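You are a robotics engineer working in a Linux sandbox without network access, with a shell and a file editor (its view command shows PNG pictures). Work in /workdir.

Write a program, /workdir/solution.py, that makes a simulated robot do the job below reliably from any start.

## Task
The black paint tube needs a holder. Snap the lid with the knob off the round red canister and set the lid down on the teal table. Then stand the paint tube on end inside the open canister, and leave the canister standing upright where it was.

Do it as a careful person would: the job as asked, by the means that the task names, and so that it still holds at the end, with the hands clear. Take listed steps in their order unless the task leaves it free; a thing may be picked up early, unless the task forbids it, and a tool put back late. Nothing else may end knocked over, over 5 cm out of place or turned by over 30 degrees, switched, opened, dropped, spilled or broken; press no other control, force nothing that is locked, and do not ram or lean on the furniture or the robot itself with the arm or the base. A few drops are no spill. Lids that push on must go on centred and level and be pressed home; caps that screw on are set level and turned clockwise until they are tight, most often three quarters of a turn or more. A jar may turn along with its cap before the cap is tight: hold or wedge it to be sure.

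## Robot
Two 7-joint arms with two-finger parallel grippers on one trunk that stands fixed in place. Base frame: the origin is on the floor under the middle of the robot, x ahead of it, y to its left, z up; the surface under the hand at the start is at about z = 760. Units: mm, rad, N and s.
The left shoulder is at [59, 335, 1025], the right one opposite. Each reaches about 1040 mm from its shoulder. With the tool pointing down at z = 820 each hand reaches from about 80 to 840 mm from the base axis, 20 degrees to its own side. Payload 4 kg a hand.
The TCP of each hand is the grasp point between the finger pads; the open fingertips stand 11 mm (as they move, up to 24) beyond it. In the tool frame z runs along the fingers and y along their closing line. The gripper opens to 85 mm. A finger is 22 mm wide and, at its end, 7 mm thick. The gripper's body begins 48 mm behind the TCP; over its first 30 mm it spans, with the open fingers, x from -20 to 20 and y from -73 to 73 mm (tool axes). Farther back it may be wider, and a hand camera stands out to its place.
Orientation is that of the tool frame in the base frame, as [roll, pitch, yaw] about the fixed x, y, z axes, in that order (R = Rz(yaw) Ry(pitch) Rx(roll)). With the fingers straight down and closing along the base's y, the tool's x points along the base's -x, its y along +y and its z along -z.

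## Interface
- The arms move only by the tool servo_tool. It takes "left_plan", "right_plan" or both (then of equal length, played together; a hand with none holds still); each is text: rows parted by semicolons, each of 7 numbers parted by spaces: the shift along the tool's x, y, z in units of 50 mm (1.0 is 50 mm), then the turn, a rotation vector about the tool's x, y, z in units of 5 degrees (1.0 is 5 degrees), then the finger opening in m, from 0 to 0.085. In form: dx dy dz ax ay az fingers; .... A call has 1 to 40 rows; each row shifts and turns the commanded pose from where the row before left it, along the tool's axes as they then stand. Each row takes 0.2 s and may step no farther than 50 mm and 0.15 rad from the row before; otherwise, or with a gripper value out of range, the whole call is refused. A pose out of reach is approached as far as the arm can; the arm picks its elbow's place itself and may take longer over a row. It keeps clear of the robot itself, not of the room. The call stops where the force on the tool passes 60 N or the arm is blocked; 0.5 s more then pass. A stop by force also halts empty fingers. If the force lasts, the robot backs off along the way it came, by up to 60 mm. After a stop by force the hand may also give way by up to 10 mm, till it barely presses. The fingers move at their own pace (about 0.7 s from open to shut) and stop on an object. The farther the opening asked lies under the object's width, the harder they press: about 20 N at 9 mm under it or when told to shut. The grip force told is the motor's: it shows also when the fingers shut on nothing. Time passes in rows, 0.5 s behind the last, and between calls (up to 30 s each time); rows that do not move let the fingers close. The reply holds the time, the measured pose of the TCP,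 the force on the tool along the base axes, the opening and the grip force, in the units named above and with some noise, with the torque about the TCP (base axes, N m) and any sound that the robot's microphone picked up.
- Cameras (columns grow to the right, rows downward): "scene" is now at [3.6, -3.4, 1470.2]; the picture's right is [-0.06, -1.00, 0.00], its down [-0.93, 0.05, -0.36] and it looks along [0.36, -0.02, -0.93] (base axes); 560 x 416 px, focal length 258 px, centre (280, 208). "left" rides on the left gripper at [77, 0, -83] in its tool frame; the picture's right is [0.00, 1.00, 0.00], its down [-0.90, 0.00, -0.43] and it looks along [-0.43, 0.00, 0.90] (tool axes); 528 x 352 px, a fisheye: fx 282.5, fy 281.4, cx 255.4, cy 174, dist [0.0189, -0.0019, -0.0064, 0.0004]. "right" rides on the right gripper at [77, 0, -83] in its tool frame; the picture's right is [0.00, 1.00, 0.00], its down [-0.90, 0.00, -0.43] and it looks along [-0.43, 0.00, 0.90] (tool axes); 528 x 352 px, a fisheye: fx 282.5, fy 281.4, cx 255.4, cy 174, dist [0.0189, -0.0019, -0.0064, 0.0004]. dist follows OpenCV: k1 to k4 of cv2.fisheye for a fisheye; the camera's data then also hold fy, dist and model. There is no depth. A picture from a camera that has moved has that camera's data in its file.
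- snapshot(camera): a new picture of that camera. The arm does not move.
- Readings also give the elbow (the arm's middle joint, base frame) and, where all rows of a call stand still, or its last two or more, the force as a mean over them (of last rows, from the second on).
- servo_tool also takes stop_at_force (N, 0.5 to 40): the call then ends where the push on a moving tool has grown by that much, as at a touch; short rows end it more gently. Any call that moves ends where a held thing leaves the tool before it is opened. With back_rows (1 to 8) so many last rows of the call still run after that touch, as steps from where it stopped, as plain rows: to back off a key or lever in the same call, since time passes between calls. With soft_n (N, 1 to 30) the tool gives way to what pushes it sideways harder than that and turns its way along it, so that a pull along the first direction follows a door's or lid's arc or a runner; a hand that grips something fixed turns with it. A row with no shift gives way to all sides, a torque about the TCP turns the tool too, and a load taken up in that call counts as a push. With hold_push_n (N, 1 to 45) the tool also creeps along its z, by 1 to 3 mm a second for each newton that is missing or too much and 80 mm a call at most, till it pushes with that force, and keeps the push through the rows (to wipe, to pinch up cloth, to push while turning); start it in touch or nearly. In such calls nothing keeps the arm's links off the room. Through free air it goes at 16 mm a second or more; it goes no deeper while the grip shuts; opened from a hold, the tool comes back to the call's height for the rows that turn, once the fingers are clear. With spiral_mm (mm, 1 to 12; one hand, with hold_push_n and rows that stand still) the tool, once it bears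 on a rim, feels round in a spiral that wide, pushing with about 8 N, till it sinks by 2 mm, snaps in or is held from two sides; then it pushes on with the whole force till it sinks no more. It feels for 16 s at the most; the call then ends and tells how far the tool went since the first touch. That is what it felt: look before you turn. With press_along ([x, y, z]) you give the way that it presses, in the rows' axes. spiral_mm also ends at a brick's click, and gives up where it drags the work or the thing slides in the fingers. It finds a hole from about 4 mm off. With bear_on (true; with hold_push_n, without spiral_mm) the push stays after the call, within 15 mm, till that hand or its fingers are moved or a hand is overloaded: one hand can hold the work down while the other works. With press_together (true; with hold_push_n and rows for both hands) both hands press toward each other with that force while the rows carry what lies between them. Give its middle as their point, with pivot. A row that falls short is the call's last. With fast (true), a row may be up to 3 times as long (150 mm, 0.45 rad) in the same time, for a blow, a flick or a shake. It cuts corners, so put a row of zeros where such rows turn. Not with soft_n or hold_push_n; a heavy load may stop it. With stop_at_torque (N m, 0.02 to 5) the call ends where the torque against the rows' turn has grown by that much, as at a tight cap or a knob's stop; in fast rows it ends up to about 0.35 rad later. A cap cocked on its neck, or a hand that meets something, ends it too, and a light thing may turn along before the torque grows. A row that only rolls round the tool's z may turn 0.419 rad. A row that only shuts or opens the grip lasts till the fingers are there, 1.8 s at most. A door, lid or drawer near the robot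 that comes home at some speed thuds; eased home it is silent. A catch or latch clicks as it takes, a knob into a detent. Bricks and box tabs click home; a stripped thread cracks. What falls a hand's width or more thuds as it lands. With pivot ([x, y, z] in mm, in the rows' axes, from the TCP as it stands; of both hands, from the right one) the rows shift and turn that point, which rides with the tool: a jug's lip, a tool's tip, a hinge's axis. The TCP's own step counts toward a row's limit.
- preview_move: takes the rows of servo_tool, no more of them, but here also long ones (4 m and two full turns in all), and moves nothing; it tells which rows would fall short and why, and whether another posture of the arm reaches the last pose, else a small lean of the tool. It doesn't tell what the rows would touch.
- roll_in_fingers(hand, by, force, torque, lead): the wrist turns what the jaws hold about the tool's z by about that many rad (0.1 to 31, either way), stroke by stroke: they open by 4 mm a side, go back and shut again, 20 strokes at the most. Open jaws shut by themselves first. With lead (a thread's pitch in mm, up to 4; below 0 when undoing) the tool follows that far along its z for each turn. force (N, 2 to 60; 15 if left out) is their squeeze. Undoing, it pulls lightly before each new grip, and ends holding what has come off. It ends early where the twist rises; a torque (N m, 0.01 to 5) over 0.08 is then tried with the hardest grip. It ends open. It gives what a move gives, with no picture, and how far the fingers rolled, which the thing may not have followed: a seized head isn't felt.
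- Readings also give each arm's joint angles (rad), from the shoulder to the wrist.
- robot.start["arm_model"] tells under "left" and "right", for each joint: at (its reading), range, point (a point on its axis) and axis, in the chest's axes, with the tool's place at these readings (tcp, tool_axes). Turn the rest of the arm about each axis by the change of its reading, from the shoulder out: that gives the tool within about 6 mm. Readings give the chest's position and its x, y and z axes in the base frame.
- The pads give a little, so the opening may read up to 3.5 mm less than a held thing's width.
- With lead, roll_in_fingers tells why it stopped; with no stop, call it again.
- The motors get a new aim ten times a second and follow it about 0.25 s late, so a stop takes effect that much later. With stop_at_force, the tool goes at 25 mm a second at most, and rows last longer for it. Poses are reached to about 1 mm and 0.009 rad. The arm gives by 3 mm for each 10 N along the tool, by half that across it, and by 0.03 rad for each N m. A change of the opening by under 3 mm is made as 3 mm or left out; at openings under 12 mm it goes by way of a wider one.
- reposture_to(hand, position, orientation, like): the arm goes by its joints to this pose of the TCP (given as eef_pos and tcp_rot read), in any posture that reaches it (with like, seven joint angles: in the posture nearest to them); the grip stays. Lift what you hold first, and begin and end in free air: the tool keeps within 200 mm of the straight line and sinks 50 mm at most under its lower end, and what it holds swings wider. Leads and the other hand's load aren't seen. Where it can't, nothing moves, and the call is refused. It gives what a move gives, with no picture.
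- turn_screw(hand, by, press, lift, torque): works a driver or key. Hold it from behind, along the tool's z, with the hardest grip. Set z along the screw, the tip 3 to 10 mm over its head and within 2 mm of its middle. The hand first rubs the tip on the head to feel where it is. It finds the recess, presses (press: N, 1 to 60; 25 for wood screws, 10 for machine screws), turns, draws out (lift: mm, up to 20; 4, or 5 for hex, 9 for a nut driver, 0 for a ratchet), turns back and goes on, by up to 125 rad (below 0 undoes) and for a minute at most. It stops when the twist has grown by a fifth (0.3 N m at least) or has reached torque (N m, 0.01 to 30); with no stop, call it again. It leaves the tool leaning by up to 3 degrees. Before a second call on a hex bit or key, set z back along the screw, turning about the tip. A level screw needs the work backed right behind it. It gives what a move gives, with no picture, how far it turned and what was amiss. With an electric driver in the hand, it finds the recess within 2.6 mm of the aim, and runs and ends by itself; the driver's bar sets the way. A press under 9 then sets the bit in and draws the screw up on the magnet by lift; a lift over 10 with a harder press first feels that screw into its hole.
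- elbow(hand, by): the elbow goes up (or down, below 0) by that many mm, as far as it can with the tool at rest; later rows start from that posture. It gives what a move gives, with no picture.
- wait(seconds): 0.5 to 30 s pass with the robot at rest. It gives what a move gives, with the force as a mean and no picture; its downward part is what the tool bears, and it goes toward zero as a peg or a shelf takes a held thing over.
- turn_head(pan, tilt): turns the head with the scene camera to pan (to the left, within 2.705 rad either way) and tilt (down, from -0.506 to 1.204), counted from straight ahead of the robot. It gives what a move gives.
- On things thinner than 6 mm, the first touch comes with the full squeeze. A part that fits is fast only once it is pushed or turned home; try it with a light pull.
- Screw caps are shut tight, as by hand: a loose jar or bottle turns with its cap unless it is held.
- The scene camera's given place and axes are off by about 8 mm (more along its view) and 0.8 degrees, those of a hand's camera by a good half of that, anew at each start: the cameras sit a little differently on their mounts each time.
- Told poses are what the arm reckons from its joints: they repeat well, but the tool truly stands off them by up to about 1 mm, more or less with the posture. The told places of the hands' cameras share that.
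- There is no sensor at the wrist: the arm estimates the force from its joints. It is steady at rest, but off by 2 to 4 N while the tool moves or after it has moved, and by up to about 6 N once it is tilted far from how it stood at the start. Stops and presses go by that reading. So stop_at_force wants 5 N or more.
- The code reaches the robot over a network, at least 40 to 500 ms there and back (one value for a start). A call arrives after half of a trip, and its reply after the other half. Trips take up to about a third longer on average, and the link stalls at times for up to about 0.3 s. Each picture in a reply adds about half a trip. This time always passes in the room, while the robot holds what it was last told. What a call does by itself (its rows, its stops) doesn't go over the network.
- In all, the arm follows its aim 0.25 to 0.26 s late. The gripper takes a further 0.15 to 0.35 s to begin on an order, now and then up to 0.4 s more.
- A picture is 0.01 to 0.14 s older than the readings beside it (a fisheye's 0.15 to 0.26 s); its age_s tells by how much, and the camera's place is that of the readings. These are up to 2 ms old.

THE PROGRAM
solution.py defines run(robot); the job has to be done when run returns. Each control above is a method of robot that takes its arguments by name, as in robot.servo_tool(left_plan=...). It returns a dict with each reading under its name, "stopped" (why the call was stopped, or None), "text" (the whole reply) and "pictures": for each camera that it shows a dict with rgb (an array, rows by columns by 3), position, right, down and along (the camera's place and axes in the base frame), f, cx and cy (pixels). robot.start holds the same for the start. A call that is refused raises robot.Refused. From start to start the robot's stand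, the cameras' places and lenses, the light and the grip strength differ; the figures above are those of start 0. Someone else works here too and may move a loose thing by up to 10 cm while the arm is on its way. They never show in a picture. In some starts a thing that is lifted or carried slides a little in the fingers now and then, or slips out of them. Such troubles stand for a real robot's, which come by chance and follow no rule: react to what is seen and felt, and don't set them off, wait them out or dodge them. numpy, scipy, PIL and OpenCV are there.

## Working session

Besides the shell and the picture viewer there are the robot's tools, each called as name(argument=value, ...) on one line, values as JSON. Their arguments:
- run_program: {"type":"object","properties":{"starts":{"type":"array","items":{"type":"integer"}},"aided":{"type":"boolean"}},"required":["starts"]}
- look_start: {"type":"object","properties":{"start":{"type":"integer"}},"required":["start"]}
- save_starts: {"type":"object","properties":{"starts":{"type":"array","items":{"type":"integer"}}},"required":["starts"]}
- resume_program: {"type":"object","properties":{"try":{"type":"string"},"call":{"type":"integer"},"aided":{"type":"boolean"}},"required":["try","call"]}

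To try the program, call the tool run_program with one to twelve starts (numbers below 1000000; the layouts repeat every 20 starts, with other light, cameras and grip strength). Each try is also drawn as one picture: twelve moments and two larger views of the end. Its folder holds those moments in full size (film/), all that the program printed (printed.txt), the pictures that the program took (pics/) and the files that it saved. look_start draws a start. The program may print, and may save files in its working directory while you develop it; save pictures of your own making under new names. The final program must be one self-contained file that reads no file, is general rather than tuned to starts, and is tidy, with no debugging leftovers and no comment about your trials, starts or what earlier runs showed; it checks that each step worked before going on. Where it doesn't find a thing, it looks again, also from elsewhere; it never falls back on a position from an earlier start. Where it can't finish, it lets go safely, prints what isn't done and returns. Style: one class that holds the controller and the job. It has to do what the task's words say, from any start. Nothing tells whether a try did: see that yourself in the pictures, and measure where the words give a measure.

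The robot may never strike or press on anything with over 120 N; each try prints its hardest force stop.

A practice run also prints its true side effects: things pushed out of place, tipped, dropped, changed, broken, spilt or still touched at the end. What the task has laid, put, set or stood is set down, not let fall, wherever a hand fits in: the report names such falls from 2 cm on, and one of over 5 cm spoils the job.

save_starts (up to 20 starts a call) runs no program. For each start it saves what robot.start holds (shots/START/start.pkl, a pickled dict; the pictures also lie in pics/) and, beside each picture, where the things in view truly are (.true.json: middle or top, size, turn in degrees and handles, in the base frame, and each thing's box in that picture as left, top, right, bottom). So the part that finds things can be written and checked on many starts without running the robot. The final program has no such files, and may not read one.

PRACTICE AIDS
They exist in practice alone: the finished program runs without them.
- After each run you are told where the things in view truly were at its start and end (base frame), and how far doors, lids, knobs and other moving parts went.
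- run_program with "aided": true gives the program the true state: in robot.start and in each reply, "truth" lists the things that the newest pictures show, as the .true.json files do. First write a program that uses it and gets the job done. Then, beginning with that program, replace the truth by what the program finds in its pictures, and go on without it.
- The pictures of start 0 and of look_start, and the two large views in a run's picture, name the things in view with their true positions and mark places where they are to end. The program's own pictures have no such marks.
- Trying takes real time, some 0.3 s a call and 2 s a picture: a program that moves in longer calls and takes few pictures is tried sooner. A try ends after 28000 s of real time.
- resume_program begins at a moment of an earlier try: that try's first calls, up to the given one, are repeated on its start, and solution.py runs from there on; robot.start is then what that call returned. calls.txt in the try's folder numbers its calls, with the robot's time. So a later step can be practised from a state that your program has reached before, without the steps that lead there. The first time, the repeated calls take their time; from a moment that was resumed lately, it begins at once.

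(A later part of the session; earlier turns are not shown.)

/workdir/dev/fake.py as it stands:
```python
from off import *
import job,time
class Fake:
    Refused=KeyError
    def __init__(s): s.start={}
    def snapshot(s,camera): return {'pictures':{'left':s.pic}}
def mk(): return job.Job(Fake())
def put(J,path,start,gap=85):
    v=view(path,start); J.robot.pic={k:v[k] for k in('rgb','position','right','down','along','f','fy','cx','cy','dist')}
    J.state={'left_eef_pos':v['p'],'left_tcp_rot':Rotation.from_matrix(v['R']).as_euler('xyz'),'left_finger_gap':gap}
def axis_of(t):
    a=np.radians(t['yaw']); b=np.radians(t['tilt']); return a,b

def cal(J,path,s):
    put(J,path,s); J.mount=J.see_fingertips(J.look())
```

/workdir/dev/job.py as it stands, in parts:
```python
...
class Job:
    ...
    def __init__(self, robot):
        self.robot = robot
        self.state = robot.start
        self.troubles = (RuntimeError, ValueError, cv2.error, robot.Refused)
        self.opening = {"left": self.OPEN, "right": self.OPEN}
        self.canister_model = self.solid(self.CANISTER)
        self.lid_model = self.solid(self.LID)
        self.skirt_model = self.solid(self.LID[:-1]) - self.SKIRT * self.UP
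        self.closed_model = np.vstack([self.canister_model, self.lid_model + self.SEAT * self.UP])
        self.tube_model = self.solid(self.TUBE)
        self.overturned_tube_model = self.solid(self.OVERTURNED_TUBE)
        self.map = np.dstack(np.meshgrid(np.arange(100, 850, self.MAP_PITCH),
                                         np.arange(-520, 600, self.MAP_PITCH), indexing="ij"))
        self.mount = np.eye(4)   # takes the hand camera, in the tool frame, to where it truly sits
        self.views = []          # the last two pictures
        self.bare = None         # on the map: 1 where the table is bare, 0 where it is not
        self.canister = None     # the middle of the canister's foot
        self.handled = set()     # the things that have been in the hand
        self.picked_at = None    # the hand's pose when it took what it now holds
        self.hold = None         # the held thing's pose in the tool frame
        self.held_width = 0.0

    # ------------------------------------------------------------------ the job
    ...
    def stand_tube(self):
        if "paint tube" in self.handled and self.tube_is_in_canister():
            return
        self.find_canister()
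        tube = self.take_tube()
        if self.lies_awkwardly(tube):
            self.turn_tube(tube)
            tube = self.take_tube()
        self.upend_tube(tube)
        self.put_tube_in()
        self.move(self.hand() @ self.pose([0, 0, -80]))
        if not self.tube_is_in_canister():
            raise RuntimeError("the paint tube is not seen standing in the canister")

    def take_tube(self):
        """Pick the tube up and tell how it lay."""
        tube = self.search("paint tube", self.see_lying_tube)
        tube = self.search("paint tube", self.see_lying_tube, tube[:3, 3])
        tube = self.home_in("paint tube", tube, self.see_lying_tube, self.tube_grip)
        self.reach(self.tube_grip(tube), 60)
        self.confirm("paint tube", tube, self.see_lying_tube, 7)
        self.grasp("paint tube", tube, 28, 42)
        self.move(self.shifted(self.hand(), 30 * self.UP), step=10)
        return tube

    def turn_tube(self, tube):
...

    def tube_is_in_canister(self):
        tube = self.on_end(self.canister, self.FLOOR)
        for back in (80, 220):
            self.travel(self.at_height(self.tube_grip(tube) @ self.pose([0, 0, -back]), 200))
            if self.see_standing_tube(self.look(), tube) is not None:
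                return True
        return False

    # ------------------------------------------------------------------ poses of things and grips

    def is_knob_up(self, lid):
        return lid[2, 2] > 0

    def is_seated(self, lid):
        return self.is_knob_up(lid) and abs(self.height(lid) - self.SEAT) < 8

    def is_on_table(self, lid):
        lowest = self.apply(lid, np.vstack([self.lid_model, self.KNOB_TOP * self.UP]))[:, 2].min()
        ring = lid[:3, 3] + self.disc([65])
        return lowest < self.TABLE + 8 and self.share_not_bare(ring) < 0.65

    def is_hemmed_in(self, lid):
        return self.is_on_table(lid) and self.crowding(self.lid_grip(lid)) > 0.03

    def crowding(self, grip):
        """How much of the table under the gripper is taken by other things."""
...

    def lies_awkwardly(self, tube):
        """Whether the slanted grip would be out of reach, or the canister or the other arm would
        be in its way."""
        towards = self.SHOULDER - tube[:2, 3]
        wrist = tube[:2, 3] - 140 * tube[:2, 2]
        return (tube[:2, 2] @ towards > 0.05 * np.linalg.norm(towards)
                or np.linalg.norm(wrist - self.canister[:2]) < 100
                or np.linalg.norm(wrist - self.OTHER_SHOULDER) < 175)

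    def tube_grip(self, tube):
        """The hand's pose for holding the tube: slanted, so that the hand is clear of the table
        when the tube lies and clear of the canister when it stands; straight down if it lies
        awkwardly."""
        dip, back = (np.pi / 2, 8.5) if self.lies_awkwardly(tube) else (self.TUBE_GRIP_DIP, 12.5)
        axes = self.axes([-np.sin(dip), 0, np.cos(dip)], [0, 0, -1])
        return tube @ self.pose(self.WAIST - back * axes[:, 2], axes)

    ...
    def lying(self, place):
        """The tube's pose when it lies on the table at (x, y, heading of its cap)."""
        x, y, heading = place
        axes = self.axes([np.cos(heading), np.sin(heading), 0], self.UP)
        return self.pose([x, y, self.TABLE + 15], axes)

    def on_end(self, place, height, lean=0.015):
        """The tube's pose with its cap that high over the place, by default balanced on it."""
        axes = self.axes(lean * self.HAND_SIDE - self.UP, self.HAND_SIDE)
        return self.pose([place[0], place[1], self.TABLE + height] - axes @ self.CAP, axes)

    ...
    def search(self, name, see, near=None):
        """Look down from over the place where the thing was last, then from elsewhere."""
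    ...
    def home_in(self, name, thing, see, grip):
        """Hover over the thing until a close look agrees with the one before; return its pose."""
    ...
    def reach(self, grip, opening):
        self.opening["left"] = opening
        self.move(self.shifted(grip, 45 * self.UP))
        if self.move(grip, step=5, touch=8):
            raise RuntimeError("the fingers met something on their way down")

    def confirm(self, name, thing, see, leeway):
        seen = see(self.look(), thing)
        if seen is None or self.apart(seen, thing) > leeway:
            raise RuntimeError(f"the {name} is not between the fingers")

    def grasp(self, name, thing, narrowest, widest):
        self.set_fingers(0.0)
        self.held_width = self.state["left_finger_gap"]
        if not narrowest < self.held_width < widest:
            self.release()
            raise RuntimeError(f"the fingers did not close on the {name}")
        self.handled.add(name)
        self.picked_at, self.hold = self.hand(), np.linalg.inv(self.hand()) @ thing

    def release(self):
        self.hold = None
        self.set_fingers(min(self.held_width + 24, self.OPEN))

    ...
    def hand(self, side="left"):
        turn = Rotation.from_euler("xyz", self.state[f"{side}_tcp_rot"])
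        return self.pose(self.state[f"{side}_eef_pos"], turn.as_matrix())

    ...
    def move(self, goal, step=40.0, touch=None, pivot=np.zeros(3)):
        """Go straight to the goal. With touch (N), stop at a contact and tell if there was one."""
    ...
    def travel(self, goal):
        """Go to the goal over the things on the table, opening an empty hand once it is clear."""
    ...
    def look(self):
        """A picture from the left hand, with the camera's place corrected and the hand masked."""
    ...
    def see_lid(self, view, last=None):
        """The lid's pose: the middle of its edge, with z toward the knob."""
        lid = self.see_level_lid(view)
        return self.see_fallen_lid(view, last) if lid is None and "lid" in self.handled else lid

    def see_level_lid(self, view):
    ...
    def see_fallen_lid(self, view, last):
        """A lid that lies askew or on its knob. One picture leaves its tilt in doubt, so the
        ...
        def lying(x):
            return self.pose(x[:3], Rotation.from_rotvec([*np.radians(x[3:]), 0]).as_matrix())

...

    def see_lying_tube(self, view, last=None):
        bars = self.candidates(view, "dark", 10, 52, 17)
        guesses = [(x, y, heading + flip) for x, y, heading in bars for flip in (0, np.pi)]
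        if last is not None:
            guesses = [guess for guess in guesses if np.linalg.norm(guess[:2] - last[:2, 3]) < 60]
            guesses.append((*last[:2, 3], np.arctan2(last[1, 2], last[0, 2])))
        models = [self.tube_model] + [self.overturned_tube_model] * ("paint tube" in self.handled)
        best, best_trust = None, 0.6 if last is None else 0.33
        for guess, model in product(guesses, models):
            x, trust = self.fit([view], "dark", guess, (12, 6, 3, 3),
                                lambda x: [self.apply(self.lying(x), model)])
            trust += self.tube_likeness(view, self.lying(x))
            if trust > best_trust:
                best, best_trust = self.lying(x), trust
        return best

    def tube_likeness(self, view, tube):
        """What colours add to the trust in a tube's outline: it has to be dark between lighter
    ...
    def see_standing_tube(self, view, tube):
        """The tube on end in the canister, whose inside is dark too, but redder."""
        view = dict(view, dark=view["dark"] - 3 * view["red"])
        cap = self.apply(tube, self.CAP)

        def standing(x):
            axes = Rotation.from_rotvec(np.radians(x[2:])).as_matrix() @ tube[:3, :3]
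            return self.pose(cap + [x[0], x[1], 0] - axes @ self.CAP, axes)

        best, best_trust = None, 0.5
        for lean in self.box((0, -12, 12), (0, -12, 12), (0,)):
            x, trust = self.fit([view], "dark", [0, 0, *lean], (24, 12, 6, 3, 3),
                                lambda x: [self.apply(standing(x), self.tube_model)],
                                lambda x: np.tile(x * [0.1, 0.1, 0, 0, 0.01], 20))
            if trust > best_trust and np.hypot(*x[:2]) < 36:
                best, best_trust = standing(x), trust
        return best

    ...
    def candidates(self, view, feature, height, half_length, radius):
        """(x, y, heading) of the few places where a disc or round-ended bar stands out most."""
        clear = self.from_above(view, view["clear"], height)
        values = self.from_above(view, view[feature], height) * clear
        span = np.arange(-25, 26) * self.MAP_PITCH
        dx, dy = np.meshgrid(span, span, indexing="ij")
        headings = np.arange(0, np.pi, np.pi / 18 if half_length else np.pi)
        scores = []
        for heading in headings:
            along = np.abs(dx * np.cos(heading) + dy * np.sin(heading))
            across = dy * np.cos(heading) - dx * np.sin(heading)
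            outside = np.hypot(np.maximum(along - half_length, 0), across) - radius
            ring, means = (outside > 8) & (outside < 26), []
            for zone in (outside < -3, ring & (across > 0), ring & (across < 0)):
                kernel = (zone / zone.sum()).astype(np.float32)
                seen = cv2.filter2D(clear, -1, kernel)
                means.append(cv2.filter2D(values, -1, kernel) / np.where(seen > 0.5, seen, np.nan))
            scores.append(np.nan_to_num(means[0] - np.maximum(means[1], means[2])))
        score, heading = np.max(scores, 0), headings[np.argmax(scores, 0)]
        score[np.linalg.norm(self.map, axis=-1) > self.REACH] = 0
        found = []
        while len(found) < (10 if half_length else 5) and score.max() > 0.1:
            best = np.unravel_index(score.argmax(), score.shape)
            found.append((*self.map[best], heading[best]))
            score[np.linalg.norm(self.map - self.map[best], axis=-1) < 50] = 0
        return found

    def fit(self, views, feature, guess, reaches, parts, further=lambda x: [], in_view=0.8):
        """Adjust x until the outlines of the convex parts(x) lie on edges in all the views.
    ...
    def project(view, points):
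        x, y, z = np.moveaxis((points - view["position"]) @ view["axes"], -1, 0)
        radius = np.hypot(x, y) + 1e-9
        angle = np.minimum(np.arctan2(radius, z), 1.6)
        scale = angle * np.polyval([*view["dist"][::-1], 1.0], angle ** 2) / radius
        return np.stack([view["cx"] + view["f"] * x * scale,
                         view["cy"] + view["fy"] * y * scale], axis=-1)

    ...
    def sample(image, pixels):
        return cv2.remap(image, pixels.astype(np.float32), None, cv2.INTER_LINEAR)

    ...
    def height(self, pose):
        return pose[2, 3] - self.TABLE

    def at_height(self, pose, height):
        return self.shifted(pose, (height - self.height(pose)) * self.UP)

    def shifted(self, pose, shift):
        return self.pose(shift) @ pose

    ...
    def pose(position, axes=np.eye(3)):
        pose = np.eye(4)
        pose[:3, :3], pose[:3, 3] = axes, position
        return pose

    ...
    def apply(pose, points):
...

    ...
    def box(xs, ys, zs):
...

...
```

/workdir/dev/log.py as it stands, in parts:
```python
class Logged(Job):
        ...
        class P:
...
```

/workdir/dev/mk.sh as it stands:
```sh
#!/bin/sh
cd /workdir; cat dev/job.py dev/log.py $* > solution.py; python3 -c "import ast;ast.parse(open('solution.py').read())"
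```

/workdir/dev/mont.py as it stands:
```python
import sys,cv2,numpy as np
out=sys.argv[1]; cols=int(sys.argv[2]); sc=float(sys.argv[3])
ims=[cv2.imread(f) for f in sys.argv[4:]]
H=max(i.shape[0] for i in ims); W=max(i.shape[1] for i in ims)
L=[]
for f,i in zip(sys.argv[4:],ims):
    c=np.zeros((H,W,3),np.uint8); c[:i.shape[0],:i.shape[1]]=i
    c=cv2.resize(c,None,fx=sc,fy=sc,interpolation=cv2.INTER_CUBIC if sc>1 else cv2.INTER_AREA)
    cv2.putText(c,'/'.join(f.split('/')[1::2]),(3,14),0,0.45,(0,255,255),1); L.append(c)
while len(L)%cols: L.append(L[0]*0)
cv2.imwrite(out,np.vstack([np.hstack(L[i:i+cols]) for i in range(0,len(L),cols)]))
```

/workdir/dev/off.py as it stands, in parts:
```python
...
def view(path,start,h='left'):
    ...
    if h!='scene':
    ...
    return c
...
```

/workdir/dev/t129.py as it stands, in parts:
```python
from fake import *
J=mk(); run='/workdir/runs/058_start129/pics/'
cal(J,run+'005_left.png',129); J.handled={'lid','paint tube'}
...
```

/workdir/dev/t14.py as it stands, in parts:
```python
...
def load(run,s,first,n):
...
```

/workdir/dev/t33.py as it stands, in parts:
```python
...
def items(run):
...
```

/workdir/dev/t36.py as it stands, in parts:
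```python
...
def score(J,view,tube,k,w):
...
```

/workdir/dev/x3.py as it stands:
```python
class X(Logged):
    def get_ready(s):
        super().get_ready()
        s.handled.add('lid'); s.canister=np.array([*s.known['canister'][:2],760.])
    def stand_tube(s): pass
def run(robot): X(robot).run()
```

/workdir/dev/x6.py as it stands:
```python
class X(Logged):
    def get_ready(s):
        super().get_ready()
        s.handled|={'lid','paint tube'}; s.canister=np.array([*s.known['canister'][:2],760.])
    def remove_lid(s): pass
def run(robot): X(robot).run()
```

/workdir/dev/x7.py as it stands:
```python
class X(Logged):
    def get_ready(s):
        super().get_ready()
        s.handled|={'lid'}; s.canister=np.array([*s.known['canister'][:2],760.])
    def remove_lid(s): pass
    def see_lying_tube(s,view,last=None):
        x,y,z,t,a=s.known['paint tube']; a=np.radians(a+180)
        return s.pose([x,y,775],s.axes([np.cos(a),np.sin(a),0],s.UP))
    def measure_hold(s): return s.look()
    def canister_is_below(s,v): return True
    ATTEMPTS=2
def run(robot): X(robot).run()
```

run_program(starts=[122,123,125,128], aided=true)

```text
start 122: the program ran to its end; ended at 1036 s after 422 calls; force stops 0; side effects: none; picture: runs/067_start122/film.png
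truly, at the start (base frame, mm): canister middle [370.0, 110.0, 800.0], turned 90.0 degrees; paint tube middle [329.0, -140.0, 775.0], turned 160.0 degrees; lid middle [370.0, 110.0, 848.0], turned 90.0 degrees; stapler arm middle [370.0, 331.0, 801.0], turned to -0.0 degrees (shut 0.0, open 9.0); box lid middle [570.0, 350.0, 857.0], turned 102.0 degrees; craft kit in cellophane middle [535.0, -81.0, 765.0], turned 66.0 degrees; stapler middle [370.0, 330.0, 776.0], turned 110.0 degrees; gift box middle [570.0, 350.0, 808.0], turned 102.0 degrees; craft kit in cellophane middle [554.0, -208.0, 768.0], turned 68.0 degrees; craft kit in cellophane middle [691.0, -127.0, 771.0], turned 66.0 degrees
truly, at the end (base frame, mm): canister middle [370.0, 110.0, 800.0], turned 90.0 degrees; paint tube middle [331.0, -65.0, 829.0], turned -104.0 degrees; oval tin top [370.0, 110.0, 764.0], turned 90.0 degrees; paper gift bag middle [461.0, -514.0, 874.0]; lid middle [543.0, 160.0, 782.0], turned 90.0 degrees; stapler arm middle [370.0, 331.0, 801.0], turned to -0.0 degrees (shut 0.0, open 9.0); paper gift bag middle [558.0, -507.0, 874.0]; paper gift bag middle [484.0, -648.0, 874.0]; stapler middle [370.0, 330.0, 776.0], turned 110.0 degrees; box lid middle [570.0, 350.0, 857.0], turned 102.0 degrees; paper gift bag middle [558.0, -640.0, 874.0]; paper gift bag middle [637.0, -509.0, 874.0]; craft kit in cellophane middle [535.0, -81.0, 765.0], turned 66.0 degrees; gift box middle [570.0, 350.0, 808.0], turned 102.0 degrees
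truly, parts that move: stapler arm turns from 0 (shut) to 9 (open) degrees: -0 at the start, -0 to -0 on the way, -0 at the end
let go at row 16 tcp [ -51. -270.  182.] tube [ -73. -335.   15.    1. -142.] t 64
Setback: what the hand held has slipped out
let go at row 25 tcp [ -48. -190.  209.] tube [ -38. -174.   69.   90. -104.] t 158
Setback: what the hand held has slipped out
Setback: the paint tube could not be made out from close by
Setback: the paint tube could not be made out from close by
Setback: the paint tube could not be made out from close by
Setback: the paint tube could not be made out from close by
Not done: standing the paint tube in the canister.

start 123: the program ran to its end; ended at 1974 s after 684 calls; force stops 0; side effects: none; picture: runs/067_start123/film.png
truly, at the start (base frame, mm): canister middle [320.0, 110.0, 800.0], turned 90.0 degrees; paint tube middle [279.0, -140.0, 775.0], turned 160.0 degrees; oval tin top [320.0, 110.0, 764.0], turned 90.0 degrees; box lid middle [520.0, 350.0, 857.0], turned 102.0 degrees; gift box middle [520.0, 350.0, 808.0], turned 102.0 degrees; craft kit in cellophane middle [485.0, -81.0, 765.0], turned 66.0 degrees; lid middle [320.0, 110.0, 848.0], turned 90.0 degrees; stapler arm middle [320.0, 331.0, 801.0], turned to -0.0 degrees (shut 0.0, open 9.0); craft kit in cellophane middle [504.0, -208.0, 768.0], turned 68.0 degrees; craft kit in cellophane middle [641.0, -127.0, 771.0], turned 66.0 degrees; stapler middle [320.0, 330.0, 776.0], turned 110.0 degrees; craft kit in cellophane middle [627.0, -270.0, 773.0], turned 75.0 degrees; disc sander plug middle [382.0, 600.0, 845.0], turned 90.0 degrees; disc sander cord middle [543.0, 572.0, 768.0]; craft kit in cellophane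 middle [818.0, -203.0, 774.0], turned 63.0 degrees; paper gift bag middle [508.0, -507.0, 874.0]
truly, at the end (base frame, mm): canister middle [320.0, 109.0, 800.0], turned 89.0 degrees; paint tube middle [286.0, -36.0, 829.0], turned -100.0 degrees; oval tin top [320.0, 109.0, 764.0], turned 89.0 degrees; stapler arm middle [320.0, 331.0, 801.0], turned to -0.0 degrees (shut 0.0, open 9.0); box lid middle [520.0, 350.0, 857.0], turned 102.0 degrees; stapler middle [320.0, 330.0, 776.0], turned 110.0 degrees; paper gift bag middle [411.0, -514.0, 874.0]; gift box middle [520.0, 350.0, 808.0], turned 102.0 degrees; paper gift bag middle [508.0, -507.0, 874.0]; disc sander plug middle [382.0, 600.0, 845.0], turned 90.0 degrees; lid middle [492.0, 163.0, 782.0], turned 89.0 degrees; paper gift bag middle [434.0, -648.0, 874.0]; paper gift bag middle [587.0, -509.0, 874.0]; paper gift bag middle [508.0, -640.0, 874.0]; paper gift bag middle [583.0, -643.0, 874.0]; paper gift bag middle [657.0, -502.0, 874.0]
truly, parts that move: stapler arm turns from 0 (shut) to 9 (open) degrees: -0 at the start, -0 to -0 on the way, -0 at the end
let go at row 23 tcp [ -37. -161.  210.] tube [ -34. -146.   69.   90. -100.] t 78
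Setback: what the hand held has slipped out
Setback: the paint tube could not be made out from close by
Setback: the paint tube could not be made out from close by
Setback: the paint tube could not be made out from close by
Setback: the paint tube could not be made out from close by
Setback: the paint tube could not be made out from close by
Not done: standing the paint tube in the canister.

start 125: the program ran to its end; ended at 1054 s after 410 calls; force stops 0; side effects: none; picture: runs/067_start125/film.png
truly, at the start (base frame, mm): canister middle [420.0, 110.0, 800.0], turned 90.0 degrees; paint tube middle [379.0, -140.0, 775.0], turned 160.0 degrees; stapler arm middle [419.0, 331.0, 801.0], turned to -0.0 degrees (shut 0.0, open 9.0); box lid middle [620.0, 350.0, 857.0], turned 102.0 degrees; lid middle [420.0, 110.0, 848.0], turned 90.0 degrees; stapler middle [420.0, 330.0, 776.0], turned 110.0 degrees; gift box middle [620.0, 350.0, 808.0], turned 102.0 degrees; disc sander plug middle [482.0, 600.0, 845.0], turned 90.0 degrees; craft kit in cellophane middle [585.0, -81.0, 765.0], turned 66.0 degrees; craft kit in cellophane middle [604.0, -208.0, 768.0], turned 68.0 degrees; paper gift bag middle [512.0, -514.0, 874.0]
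truly, at the end (base frame, mm): canister middle [420.0, 107.0, 800.0], turned 90.0 degrees; paint tube middle [379.0, -67.0, 829.0], turned -101.0 degrees; oval tin top [420.0, 107.0, 764.0], turned 90.0 degrees; lid middle [543.0, 159.0, 782.0], turned 98.0 degrees; paper gift bag middle [512.0, -514.0, 874.0]; stapler arm middle [419.0, 331.0, 801.0], turned to -0.0 degrees (shut 0.0, open 9.0); stapler middle [420.0, 330.0, 776.0], turned 110.0 degrees; paper gift bag middle [608.0, -506.0, 874.0]; paper gift bag middle [534.0, -647.0, 874.0]; box lid middle [620.0, 350.0, 857.0], turned 102.0 degrees; paper gift bag middle [608.0, -639.0, 874.0]
truly, parts that move: stapler arm turns from 0 (shut) to 9 (open) degrees: -0 at the start, -0 to -0 on the way, -0 at the end
Setback: what the hand held has slipped out
let go at row 22 tcp [ -40. -198.  209.] tube [ -39. -175.   69.   90. -101.] t 91
Setback: what the hand held has slipped out
Setback: the paint tube could not be made out from close by
Setback: the paint tube could not be made out from close by
Setback: the paint tube could not be made out from close by
Setback: the paint tube could not be made out from close by
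Setback: the paint tube could not be made out from close by
Not done: standing the paint tube in the canister.

start 128: the program ran to its end; ended at 455 s after 242 calls; force stops 0; side effects: none; picture: runs/067_start128/film.png
truly, at the start (base frame, mm): canister middle [370.0, 60.0, 800.0], turned 90.0 degrees; paint tube middle [329.0, -190.0, 775.0], turned 160.0 degrees; oval tin top [370.0, 60.0, 764.0], turned 90.0 degrees; box lid middle [570.0, 300.0, 857.0], turned 102.0 degrees; craft kit in cellophane middle [554.0, -258.0, 768.0], turned 68.0 degrees; craft kit in cellophane middle [535.0, -131.0, 765.0], turned 66.0 degrees; stapler arm middle [369.0, 281.0, 801.0], turned to -0.0 degrees (shut 0.0, open 9.0); gift box middle [570.0, 300.0, 808.0], turned 102.0 degrees; lid middle [370.0, 60.0, 848.0], turned 90.0 degrees; stapler middle [370.0, 280.0, 776.0], turned 110.0 degrees; paper gift bag middle [558.0, -556.0, 874.0]; paper gift bag middle [462.0, -564.0, 874.0]; craft kit in cellophane middle [677.0, -320.0, 773.0], turned 75.0 degrees; craft kit in cellophane middle [691.0, -177.0, 771.0], turned 66.0 degrees; disc sander plug middle [432.0, 550.0, 845.0], turned 90.0 degrees; paper gift bag middle [637.0, -558.0, 874.0]
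truly, at the end (base frame, mm): canister middle [369.0, 59.0, 800.0], turned 90.0 degrees; paint tube middle [278.0, -274.0, 775.0], turned 118.0 degrees; oval tin top [369.0, 59.0, 764.0], turned 90.0 degrees; stapler arm middle [369.0, 281.0, 801.0], turned to -0.0 degrees (shut 0.0, open 9.0); stapler middle [370.0, 280.0, 776.0], turned 110.0 degrees; box lid middle [570.0, 300.0, 857.0], turned 102.0 degrees; disc sander plug middle [432.0, 550.0, 845.0], turned 90.0 degrees; paper gift bag middle [462.0, -564.0, 874.0]; gift box middle [570.0, 300.0, 808.0], turned 102.0 degrees; paper gift bag middle [558.0, -556.0, 874.0]; lid middle [486.0, 108.0, 782.0], turned 102.0 degrees; paper gift bag middle [484.0, -697.0, 874.0]; paper gift bag middle [637.0, -558.0, 874.0]; paper gift bag middle [558.0, -689.0, 874.0]
truly, parts that move: stapler arm turns from 0 (shut) to 9 (open) degrees: -0 at the start, -0 to -0 on the way, -0 at the end
Setback: what the hand held has slipped out
let go at row 7 tcp [ -66. -256.  113.] tube [ -61. -264.   15.    1. -168.] t 86
Setback: what the hand held has slipped out
let go at row 22 tcp [ -55. -223.  209.] tube [ -55. -292.   15.    1. -112.] t 181
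Setback: what the hand held has slipped out
let go at row 10 tcp [ -79. -311.  139.] tube [ -89. -331.   15.    1. -156.] t 277
Setback: what the hand held has slipped out
Setback: the paint tube was not found
Setback: the paint tube was not found
Setback: the paint tube was not found
Not done: standing the paint tube in the canister.
```

```bash
cd /workdir; grep -n "see_lying\|look \|TRUE paint\|LETGO" runs/067_start128/log.txt | tail -22 | cut -c1-120 | tr '\n' ';' | tr -s ' '; echo; grep -n "see_lying\|look \|TRUE paint\|LETGO" runs/067_start123/log.txt | sed -n 14,44p | cut -c1-120| tr '\n' ';'| tr -s ' '; L=($(ls runs/067_start128/pics/*_left.png)); n=${#L[@]}; M=($(ls runs/067_start123/pics/*_left.png)); python3 dev/mont.py v/m.png 2 1 ${L[$((n-5))]} ${L[$((n-4))]} ${M[16]} ${M[17]}
```

```text
302: see_lying_tube None;304: look 57 cal [-0.7 4.6 -4.3];305: see_lying_tube None;307: look 58 cal [-0.7 4.6 -4.3];308: see_lying_tube None;310: look 59 cal [-0.7 4.6 -4.3];311: see_lying_tube None;312:LETGO;315: look 60 cal [-0.7 4.6 -4.3];318: look 61 cal [-0.7 4.6 -4.3];322: look 62 cal [-0.7 4.6 -4.3];325: look 63 cal [-0.7 4.6 -4.3];326: see_lying_tube None;328: look 64 cal [-0.7 4.6 -4.3];329: see_lying_tube None;331: look 65 cal [-0.7 4.6 -4.3];332: see_lying_tube None;334: look 66 cal [-0.7 4.6 -4.3];335: see_lying_tube None;337: look 67 cal [-0.7 4.6 -4.3];338: see_lying_tube None;339:LETGO;
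54: see_lying_tube (array([ 280.8, -140.3, 775. ]), array([ 53.7, -20. , 0. ]), -20.4);57: look 11 cal [-2.1 -0.4 -2.2];58: see_lying_tube (array([ 280.3, -140. , 775. ]), array([ 53.6, -20.2, 0. ]), -20.7);61: TRUE paint tube [ 280. -140. 805. 1. 160.];63: TRUE paint tube [ 274. -164. 936. 68. -104.];65: TRUE paint tube [288. -34. 830. 92. 48.];67: TRUE paint tube [ 286. -36. 829. 90. -100.];69:LETGO;74: look 12 cal [-2.1 -0.4 -2.2];77: look 13 cal [-2.1 -0.4 -2.2];81: look 14 cal [-2.1 -0.4 -2.2];84: look 15 cal [-2.1 -0.4 -2.2];85: see_lying_tube None;87: look 16 cal [-2.1 -0.4 -2.2];88: see_lying_tube None;90: look 17 cal [-2.1 -0.4 -2.2];91: see_lying_tube None;93: look 18 cal [-2.1 -0.4 -2.2];94: see_lying_tube None;96: look 19 cal [-2.1 -0.4 -2.2];97: see_lying_tube (array([290. , -84.5, 775. ]), array([-4.1, 57.2, 0. ]), 94.1);99: look 20 cal [-2.1 -0.4 -2.2];100: see_lying_tube None;102: look 21 cal [-2.1 -0.4 -2.2];103: see_lying_tube None;105: look 22 cal [-2.1 -0.4 -2.2];106: see_lying_tube None;108: look 23 cal [-2.1 -0.4 -2.2];109: see_lying_tube None;111: look 24 cal [-2.1 -0.4 -2.2];112: see_lying_tube None;
```

View /workdir/v/m.png

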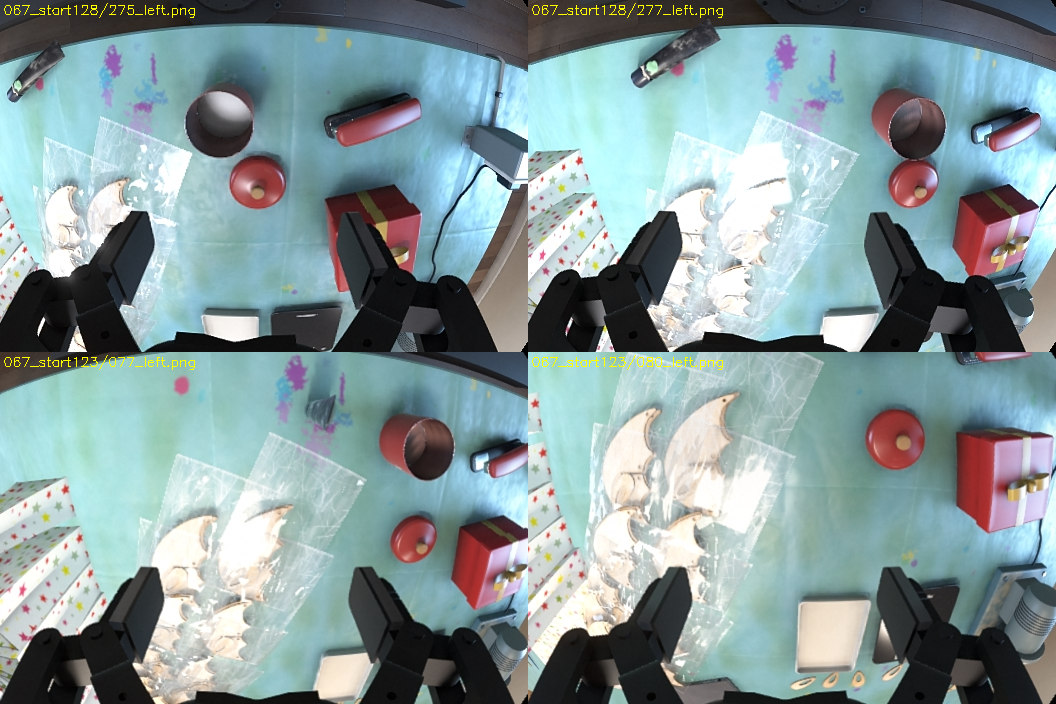

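```bash
cd /workdir; cat dev/tfp.py; python3 - <<'E'
p='dev/job.py'; s=open(p).read()
def rep(a,b):
    global s
    assert s.count(a)==1,(s.count(a),a); s=s.replace(a,b)
rep('''        self.handled = set()     # the things that have been in the hand
        self.picked_at = None    # the hand's pose when it took what it now holds
        self.hold = None         # the held thing's pose in the tool frame
        self.held_width = 0.0
''','''        self.held = None         # the name of the thing that was taken last,
        self.held_width = 0.0    # its width,
        self.picked_at = None    # the hand's pose when it took it,
        self.hold = None         # and its pose in the tool frame while it is held
        self.let_go_at = {}      # by name: the pose in which a thing last left the hand
''')
rep('''        if "paint tube" in self.handled and self.tube_is_in_canister():
''','''        if "paint tube" in self.let_go_at and self.tube_is_in_canister():
''')
rep('''        """Pick the tube up and tell how it lay."""
        tube = self.search("paint tube", self.see_lying_tube)
        tube = self.search("paint tube", self.see_lying_tube, tube[:3, 3])
        tube = self.home_in("paint tube", tube, self.see_lying_tube, self.tube_grip)
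        self.reach(self.tube_grip(tube), 60)
        self.confirm("paint tube", tube, self.see_lying_tube, 7)
        self.grasp("paint tube", tube, 28, 42)
        self.move(self.shifted(self.hand(), 30 * self.UP), step=10)
        return tube
''','''        """Pick the tube up and tell how it lay. One that has slipped may have landed on end."""
        last = self.let_go_at.get("paint tube")
        near = None if last is None else last[:3, 3]
        tube = None if near is None or self.is_lying(last) else self.find_tube_on_end(near)
        if tube is None:
            tube = self.search("paint tube", self.see_lying_tube, near)
            tube = self.search("paint tube", self.see_lying_tube, tube[:3, 3])
            tube = self.home_in("paint tube", tube, self.see_lying_tube, self.tube_grip)
        self.reach(self.tube_grip(tube), 60)
        if self.is_lying(tube):
            self.confirm("paint tube", tube, self.see_lying_tube, 7)
        self.grasp("paint tube", tube, 28, 42)
        self.move(self.shifted(self.hand(), 30 * self.UP), step=10)
        return tube
''')
rep('''    def tube_is_in_canister(self):
        tube = self.on_end(self.canister, self.FLOOR)
        for back in (80, 220):
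            self.travel(self.at_height(self.tube_grip(tube) @ self.pose([0, 0, -back]), 200))
            if self.see_standing_tube(self.look(), tube) is not None:
                return True
        return False
''','''    def tube_is_in_canister(self):
        return self.find_cap(self.canister + self.FLOOR * self.UP, within=36, lean=0.7) is not None

    def find_tube_on_end(self, near):
        """The pose of a tube that stands free on the table, with the hand brought over it."""
        cap = self.find_cap([near[0], near[1], self.TABLE], within=70, lean=0.25)
        if cap is None:
            return None
        tube = self.on_end(cap, 0)
        self.travel(self.shifted(self.tube_grip(tube), 80 * self.UP))
        return tube

    def find_cap(self, near, within, lean):
        """Look from the side for a tube on end, that near a point and with no more than that
        lean (rad); return the place of its cap."""
        tube = self.on_end(near, near[2] - self.TABLE)
        for back in (80, 220):
            self.travel(self.at_height(self.tube_grip(tube) @ self.pose([0, 0, -back]), 200))
            seen = self.see_standing_tube(self.look(), tube)
            if seen is not None and -seen[2, 2] > np.cos(lean):
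                cap = self.apply(seen, self.CAP)
                if np.linalg.norm(cap - near) < within:
                    return cap
        return None
''')
rep('''    def lies_awkwardly(self, tube):
''','''    def is_lying(self, tube):
        return abs(tube[2, 2]) < 0.5

    def lies_awkwardly(self, tube):
''')
rep('''        return (tube[:2, 2] @ towards > 0.05 * np.linalg.norm(towards)
                or np.linalg.norm(wrist - self.canister[:2]) < 100
                or np.linalg.norm(wrist - self.OTHER_SHOULDER) < 175)
''','''        return self.is_lying(tube) and (tube[:2, 2] @ towards > 0.05 * np.linalg.norm(towards)
                                        or np.linalg.norm(wrist - self.canister[:2]) < 100
                                        or np.linalg.norm(wrist - self.OTHER_SHOULDER) < 175)
''')
rep('''        self.handled.add(name)
        self.picked_at, self.hold = self.hand(), np.linalg.inv(self.hand()) @ thing

    def release(self):
        self.hold = None
''','''        self.held, self.picked_at, self.hold = name, self.hand(), np.linalg.inv(self.hand()) @ thing

    def release(self):
        if self.hold is not None:
            self.let_go_at[self.held] = self.hand() @ self.hold
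        self.hold = None
''')
rep('''        return self.see_fallen_lid(view, last) if lid is None and "lid" in self.handled else lid
''','''        return self.see_fallen_lid(view, last) if lid is None and "lid" in self.let_go_at else lid
''')
rep('''    def see_lying_tube(self, view, last=None):
        bars''','''    def see_lying_tube(self, view, last=None):
        """A poorer outline will do near where the tube was last seen or let go."""
        bars''')
rep('''        models = [self.tube_model] + [self.overturned_tube_model] * ("paint tube" in self.handled)
        best, best_trust = None, 0.6 if last is None else 0.33
''','''        else:
            last = self.let_go_at.get("paint tube")
        models = [self.tube_model] + [self.overturned_tube_model] * ("paint tube" in self.let_go_at)
        best, best_trust = None, 0.6
''')
rep('''            trust += self.tube_likeness(view, self.lying(x))
''','''            trust += self.tube_likeness(view, self.lying(x))
            if last is not None and np.linalg.norm(x[:2] - last[:2, 3]) < 110:
                trust += 0.25
''')
rep('''        """The tube on end in the canister, whose inside is dark too, but redder."""
''','''        """The pose of a tube on end. The canister's inside is as dark as it is, but redder."""
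''')
rep('''            if trust > best_trust and np.hypot(*x[:2]) < 36:
''','''            if trust > best_trust:
''')
open(p,'w').write(s)
E
grep -n "handled" dev/job.py dev/log.py dev/x*.py dev/t129.py | cut -c1-140
```

```text
from fake import *
from multiprocessing import Pool
from itertools import product
LAY={0:(370,60),1:(420,110),2:(370,110),3:(320,110)}
def one(run):
    st=int(run.split('start')[1]); J=mk(); J.handled={'lid','paint tube'}
    pics=sorted(p for p in glob.glob(run+'/pics/*_left.png') if '/000_' not in p)
    cal(J,pics[0],st)
    if J.mount is None: return []
    out=[]
    for p in pics:
        put(J,p,st)
        if J.height(J.hand())<300: continue
        v=J.look()
        for (x,y,h),flip,m in product(J.candidates(v,'dark',10,52,17),(0,np.pi),(J.tube_model,J.overturned_tube_model)):
            q,t=J.fit([v],'dark',(x,y,h+flip),(12,6,3,3),lambda x:[J.apply(J.lying(x),m)])
            t+=J.tube_likeness(v,J.lying(q))
            if t>0.3: out.append((round(float(t),2),int(q[0]),int(q[1]),run[-8:],os.path.basename(p)[:3],st))
    return out
runs=[r for r in sorted(glob.glob('/workdir/runs/058_*')+glob.glob('/workdir/runs/043_*')+glob.glob('/workdir/runs/057_*'))]
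with Pool(os.cpu_count()) as P: res=sum(P.map(one,runs),[])
pickle.dump(res,open('/tmp/tfp.pkl','wb'))
wrong=[r for r in res if not any(np.hypot(r[1]-x+41,r[2]-y+250)<60 for x,y in LAY.values()) and not (r[5]==129 and np.hypot(r[1]-326,r[2]+55)<60)]
print(len(res),len(wrong)); seen=set()
for r in sorted(wrong,reverse=True):
    k=(r[3],r[4],r[1]//40,r[2]//40)
    if k not in seen: seen.add(k); print(r)
    if len(seen)>22: break
dev/x3.py:4:        s.handled.add('lid'); s.canister=np.array([*s.known['canister'][:2],760.])
dev/x6.py:4:        s.handled|={'lid','paint tube'}; s.canister=np.array([*s.known['canister'][:2],760.])
dev/x7.py:4:        s.handled|={'lid'}; s.canister=np.array([*s.known['canister'][:2],760.])
dev/t129.py:3:cal(J,run+'005_left.png',129); J.handled={'lid','paint tube'}
```

```bash
cd /workdir/dev; sed -i "s/s.handled.add('lid');/s.let_go_at['lid']=s.hand();/; s/s.handled|={'lid','paint tube'};/s.let_go_at={'lid':s.hand(),'paint tube':s.hand()@s.pose([0,0,0],s.axes([1,0,0],[0,0,1]))};/; s/s.handled|={'lid'};/s.let_go_at['lid']=s.hand();/" x3.py x6.py x7.py
cat > tfp2.py <<'E'
from fake import *
from multiprocessing import Pool
from itertools import product
LAY={0:(370,60),1:(420,110),2:(370,110),3:(320,110)}
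def both(J,view,tube):
    zone=J.box((0,),np.arange(-28,29,4),np.arange(-55,60,5)).reshape(15,-1,3)
    strips=J.project(view,J.apply(tube,zone))
    dark=J.sample((view["dark"]+6)*view["clear"],strips)
    c=np.percentile(dark[3:12],75,axis=0)-np.maximum(dark[:2].min(0),dark[-2:].min(0))
    return np.percentile(c,50),np.percentile(c,70)
def one(a):
    run,sl=a
    st=int(run.split('start')[1]); J=mk()
    pics=sorted(p for p in glob.glob(run+'/pics/*_left.png') if '/000_' not in p)
    cal(J,pics[0],st)
    if J.mount is None: return []
    out=[]
    for p in pics[sl]:
        put(J,p,st)
        if J.height(J.hand())<300: continue
        v=J.look()
        for (x,y,h),flip,m in product(J.candidates(v,'dark',10,52,17),(0,np.pi),(J.tube_model,J.overturned_tube_model)):
            q,t=J.fit([v],'dark',(x,y,h+flip),(12,6,3,3),lambda x:[J.apply(J.lying(x),m)])
            t+=J.tube_likeness(v,J.lying(q))
            if t>0.3: out.append((round(float(t),2),int(q[0]),int(q[1]),run[-8:],os.path.basename(p)[:3],st,*np.round(both(J,v,J.lying(q)),2).tolist()))
    return out
runs=[(r,slice(0,24)) for r in sorted(glob.glob('/workdir/runs/058_*')+glob.glob('/workdir/runs/057_*'))]+[('/workdir/runs/067_start128',slice(-8,None))]
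with Pool(2) as P: res=sum(P.map(one,runs,1),[])
pickle.dump(res,open('/tmp/tfp2.pkl','wb'))
E
OMP_NUM_THREADS=1 timeout 570 python3 tfp2.py; cat > tfp3.py <<'E'
import pickle,numpy as np
LAY={0:(370,60),1:(420,110),2:(370,110),3:(320,110)}
res=pickle.load(open('/tmp/tfp2.pkl','rb'))
def odd(r): return (r[5]==129 and np.hypot(r[1]-326,r[2]+55)<60) or (r[5]==128 and np.hypot(r[1]-278,r[2]+274)<25)
def true(r): return any(np.hypot(r[1]-x+41,r[2]-y+250)<30 for x,y in LAY.values())
def show(L,n):
    seen=set()
    for r in L:
        k=(r[3],r[4],r[1]//40,r[2]//40)
        if k not in seen: seen.add(k); print(r)
        if len(seen)>=n: break
print('true: min both',np.percentile([r[6] for r in res if true(r) and r[0]>.6],[0,5,50]))
print('odd'); show(sorted([r for r in res if odd(r)],reverse=True),10)
w=[r for r in res if not true(r) and not odd(r)]
print('wrong'); show(sorted(w,reverse=True),14)
print('wrong, passing'); show(sorted([r for r in w if r[6]>0.3],reverse=True),14)
E
python3 tfp3.py
```

```text
true: min both [0.         0.58999997 0.64999998]
odd
(0.61, 323, -54, 'start129', '093', 129, 0.3700000047683716, 0.5)
(0.6, 323, -54, 'start129', '068', 129, 0.3499999940395355, 0.5299999713897705)
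(0.57, 315, -54, 'start129', '071', 129, 0.699999988079071, 0.8500000238418579)
(0.57, 314, -54, 'start129', '095', 129, 0.699999988079071, 0.8700000047683716)
(0.51, 314, -54, 'start129', '083', 129, 0.7400000095367432, 0.9100000262260437)
(0.48, 317, -49, 'start129', '068', 129, 0.6100000143051147, 0.7699999809265137)
(0.36, 326, -32, 'start129', '083', 129, 0.7900000214576721, 0.9100000262260437)
wrong
(0.65, 243, -123, 'start123', '007', 123, 0.6800000071525574, 0.800000011920929)
(0.64, 243, -123, 'start123', '036', 123, 0.6000000238418579, 0.8100000023841858)
(0.63, 245, -122, '_start38', '005', 38, 0.6499999761581421, 0.7400000095367432)
(0.63, 243, -122, 'start123', '005', 123, 0.6499999761581421, 0.8100000023841858)
(0.62, 243, -122, 'start103', '007', 103, 0.6499999761581421, 0.7699999809265137)
(0.61, 244, -123, '_start19', '007', 19, 0.5799999833106995, 0.699999988079071)
(0.61, 244, -123, '_start19', '005', 19, 0.6100000143051147, 0.7200000286102295)
(0.61, 243, -122, 'start103', '005', 103, 0.6499999761581421, 0.7599999904632568)
(0.61, 243, -123, 'start127', '005', 127, 0.5799999833106995, 0.75)
(0.61, 242, -123, 'start131', '005', 131, 0.6399999856948853, 0.7400000095367432)
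(0.6, 246, -122, '_start38', '036', 38, 0.6200000047683716, 0.699999988079071)
(0.6, 245, -121, '_start38', '007', 38, 0.6800000071525574, 0.7599999904632568)
(0.6, 242, -122, 'start131', '007', 131, 0.6499999761581421, 0.7599999904632568)
(0.6, 234, -119, 'start123', '036', 123, 0.7300000190734863, 0.8199999928474426)
wrong, passing
(0.65, 243, -123, 'start123', '007', 123, 0.6800000071525574, 0.800000011920929)
(0.64, 243, -123, 'start123', '036', 123, 0.6000000238418579, 0.8100000023841858)
(0.63, 245, -122, '_start38', '005', 38, 0.6499999761581421, 0.7400000095367432)
(0.63, 243, -122, 'start123', '005', 123, 0.6499999761581421, 0.8100000023841858)
(0.62, 243, -122, 'start103', '007', 103, 0.6499999761581421, 0.7699999809265137)
(0.61, 244, -123, '_start19', '007', 19, 0.5799999833106995, 0.699999988079071)
(0.61, 244, -123, '_start19', '005', 19, 0.6100000143051147, 0.7200000286102295)
(0.61, 243, -122, 'start103', '005', 103, 0.6499999761581421, 0.7599999904632568)
(0.61, 243, -123, 'start127', '005', 127, 0.5799999833106995, 0.75)
(0.61, 242, -123, 'start131', '005', 131, 0.6399999856948853, 0.7400000095367432)
(0.6, 246, -122, '_start38', '036', 38, 0.6200000047683716, 0.699999988079071)
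(0.6, 245, -121, '_start38', '007', 38, 0.6800000071525574, 0.7599999904632568)
(0.6, 242, -122, 'start131', '007', 131, 0.6499999761581421, 0.7599999904632568)
(0.6, 234, -119, 'start123', '036', 123, 0.7300000190734863, 0.8199999928474426)
```

```bash
cd /workdir/dev; sed -i 's/r\[2\]-y+250)<30/r[2]-y+250)<60/' tfp3.py; python3 tfp3.py | sed -n '10,$p' | cut -c1-62; cat > t38.py <<'E'
from fake import *
from tfp2b import both
J=mk(); run='/workdir/runs/067_start128'; pics=sorted(p for p in glob.glob(run+'/pics/*_left.png') if '/000_' not in p)
cal(J,pics[0],128)
for p in pics[-5:-3]:
    put(J,p,128); v=J.look()
    print([np.round(c,1).tolist() for c in J.candidates(v,'dark',10,52,17)])
    q,t=J.fit([v],'dark',(278,-274,np.radians(-62)),(12,6,3,3),lambda x:[J.apply(J.lying(x),J.tube_model)])
    tube=J.lying(q)
    zone=J.box((0,),np.arange(-28,29,4),np.arange(-55,60,5)).reshape(15,-1,3); strips=J.project(v,J.apply(tube,zone)); dark=J.sample((v["dark"]+6)*v["clear"],strips)
    print(q,t,J.tube_likeness(v,tube),both(J,v,tube),np.percentile(dark[3:12],75)-np.median(dark[[0,1,-2,-1]]),np.mean(J.sample(v['red'],strips)>.15))
E
sed -n '1,10p' tfp2.py > tfp2b.py; python3 t38.py
```

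```text
wrong
(0.55, 186, -94, 'start131', '007', 131, 0.0, 0.40999999642372
(0.51, 188, -95, 'start131', '035', 131, 0.0, 0.68000000715255
(0.51, 166, -242, 'start123', '005', 123, 0.5600000023841858, 
(0.5, 435, -163, '_start21', '009', 21, 0.5, 0.589999973773956
(0.5, 385, -213, 'start124', '009', 124, 0.5199999809265137, 0
(0.48, 175, -237, '_start38', '007', 38, 0.3199999928474426, 0
(0.47, 435, 586, '_start21', '031', 21, 0.28999999165534973, 0
(0.47, 433, -167, 'start129', '007', 129, 0.47999998927116394,
(0.47, 432, 591, 'start132', '105', 132, 0.33000001311302185, 
(0.47, 431, 590, 'start132', '084', 132, 0.33000001311302185, 
(0.47, 431, 590, 'start132', '062', 132, 0.33000001311302185, 
(0.47, 431, 589, 'start132', '005', 132, 0.33000001311302185, 
(0.46, 576, 493, 'start129', '077', 129, 0.14000000059604645, 
(0.46, 431, 589, 'start132', '008', 132, 0.33000001311302185, 
wrong, passing
(0.51, 166, -242, 'start123', '005', 123, 0.5600000023841858, 
(0.5, 435, -163, '_start21', '009', 21, 0.5, 0.589999973773956
(0.5, 385, -213, 'start124', '009', 124, 0.5199999809265137, 0
(0.48, 175, -237, '_start38', '007', 38, 0.3199999928474426, 0
(0.47, 433, -167, 'start129', '007', 129, 0.47999998927116394,
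(0.47, 432, 591, 'start132', '105', 132, 0.33000001311302185, 
(0.47, 431, 590, 'start132', '084', 132, 0.33000001311302185, 
(0.47, 431, 590, 'start132', '062', 132, 0.33000001311302185, 
(0.47, 431, 589, 'start132', '005', 132, 0.33000001311302185, 
(0.46, 431, 589, 'start132', '008', 132, 0.33000001311302185, 
(0.45, 433, 590, 'start129', '071', 129, 0.3400000035762787, 0
(0.45, 431, 583, 'start132', '034', 132, 0.3199999928474426, 0
(0.43, 763, 105, 'start103', '033', 103, 0.38999998569488525, 
(0.43, 438, 258, 'start129', '071', 129, 0.36000001430511475, 
[[348.0, 280.0, 1.9], [372.0, 236.0, 2.1], [400.0, 52.0, 1.0], [328.0, 328.0, 1.9], [524.0, 356.0, 1.2], [508.0, 292.0, 1.7], [576.0, 492.0, 3.0], [180.0, -152.0, 3.0], [388.0, 544.0, 1.7], [524.0, 504.0, 2.8]]
[ 275.4 -273.8   -1.1] 0.7583333333333333 0.15 (np.float32(0.44430953), np.float32(0.6051423)) 0.7142519 0.02608695652173913
[[348.0, 296.0, 1.7], [356.0, 244.0, 1.7], [396.0, 88.0, 1.6], [540.0, 396.0, 1.6], [344.0, 348.0, 1.7], [544.0, 448.0, 1.4], [224.0, -260.0, 0.7], [184.0, -380.0, 0.0], [540.0, 344.0, 1.9], [520.0, 292.0, 0.5]]
[ 275.  -274.8   -1.1] 0.8166666666666667 0.15 (np.float32(0.45175743), np.float32(0.64346457)) 0.74348116 0.028985507246376812
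```

```bash
cd /workdir/dev; cat > t39.py <<'E'
from fake import *
import inspect,textwrap,time
src=textwrap.dedent(inspect.getsource(job.Job.candidates)).replace('(10 if half_length else 5)','40').replace('found.append((*self.map[best], heading[best]))','found.append((*self.map[best], heading[best],score[best]))')
def variant(a=None,b=None):
    g=dict(vars(job)); exec(src if a is None else src.replace(a,b),g); return g['candidates']
V={'now':variant(),'short':variant('ring, means = (outside > 8) & (outside < 26), []','ring, means = (outside > 6) & (outside < 18) & (along <= half_length), []')}
C=[('067_start128',128,[-5,-4,-1],(278,-274)),('058_start129',129,['068','071','083','093','095'],(320,-54)),('058_start123',123,['007','036'],(279,-140))]
for run,s,sel,t in C:
    J=mk(); pics=sorted(p for p in glob.glob(f'/workdir/runs/{run}/pics/*_left.png') if '/000_' not in p); cal(J,pics[0],s)
    for k in sel:
        p=pics[k] if isinstance(k,int) else f'/workdir/runs/{run}/pics/{k}_left.png'
        put(J,p,s); v=J.look(); o=[]
        for n,f in V.items():
            c=f(J,v,'dark',10,52,17); r=[(i,np.round(x,2).tolist()) for i,x in enumerate(c) if np.hypot(x[0]-t[0],x[1]-t[1])<40]
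            o.append(f'{n} n={len(c)} {r[:1]}')
        print(run,k,*o)
E
python3 t39.py
```

```text
067_start128 -5 now n=40 [(21, [276.0, -288.0, 2.27, 0.24])] short n=40 [(3, [288.0, -304.0, 2.09, 0.38])]
067_start128 -4 now n=40 [(23, [268.0, -284.0, 2.44, 0.21])] short n=40 [(32, [268.0, -268.0, 2.09, 0.15])]
067_start128 -1 now n=40 [] short n=40 []
058_start129 068 now n=40 [(1, [308.0, -48.0, 0.87, 0.57])] short n=40 [(5, [308.0, -48.0, 0.87, 0.38])]
058_start129 071 now n=40 [(3, [316.0, -48.0, 1.05, 0.47])] short n=40 [(4, [316.0, -52.0, 1.05, 0.47])]
058_start129 083 now n=39 [(1, [316.0, -48.0, 1.05, 0.72])] short n=40 [(1, [320.0, -40.0, 1.05, 0.71])]
058_start129 093 now n=40 [(1, [308.0, -48.0, 0.87, 0.56])] short n=40 [(5, [316.0, -52.0, 1.05, 0.38])]
058_start129 095 now n=40 [(3, [316.0, -48.0, 1.05, 0.48])] short n=40 [(4, [316.0, -52.0, 1.05, 0.49])]
058_start123 007 now n=40 [(1, [280.0, -136.0, 2.79, 0.71])] short n=40 [(1, [272.0, -132.0, 2.79, 0.65])]
058_start123 036 now n=40 [(1, [284.0, -136.0, 2.79, 0.71])] short n=40 [(1, [272.0, -132.0, 2.79, 0.65])]
```

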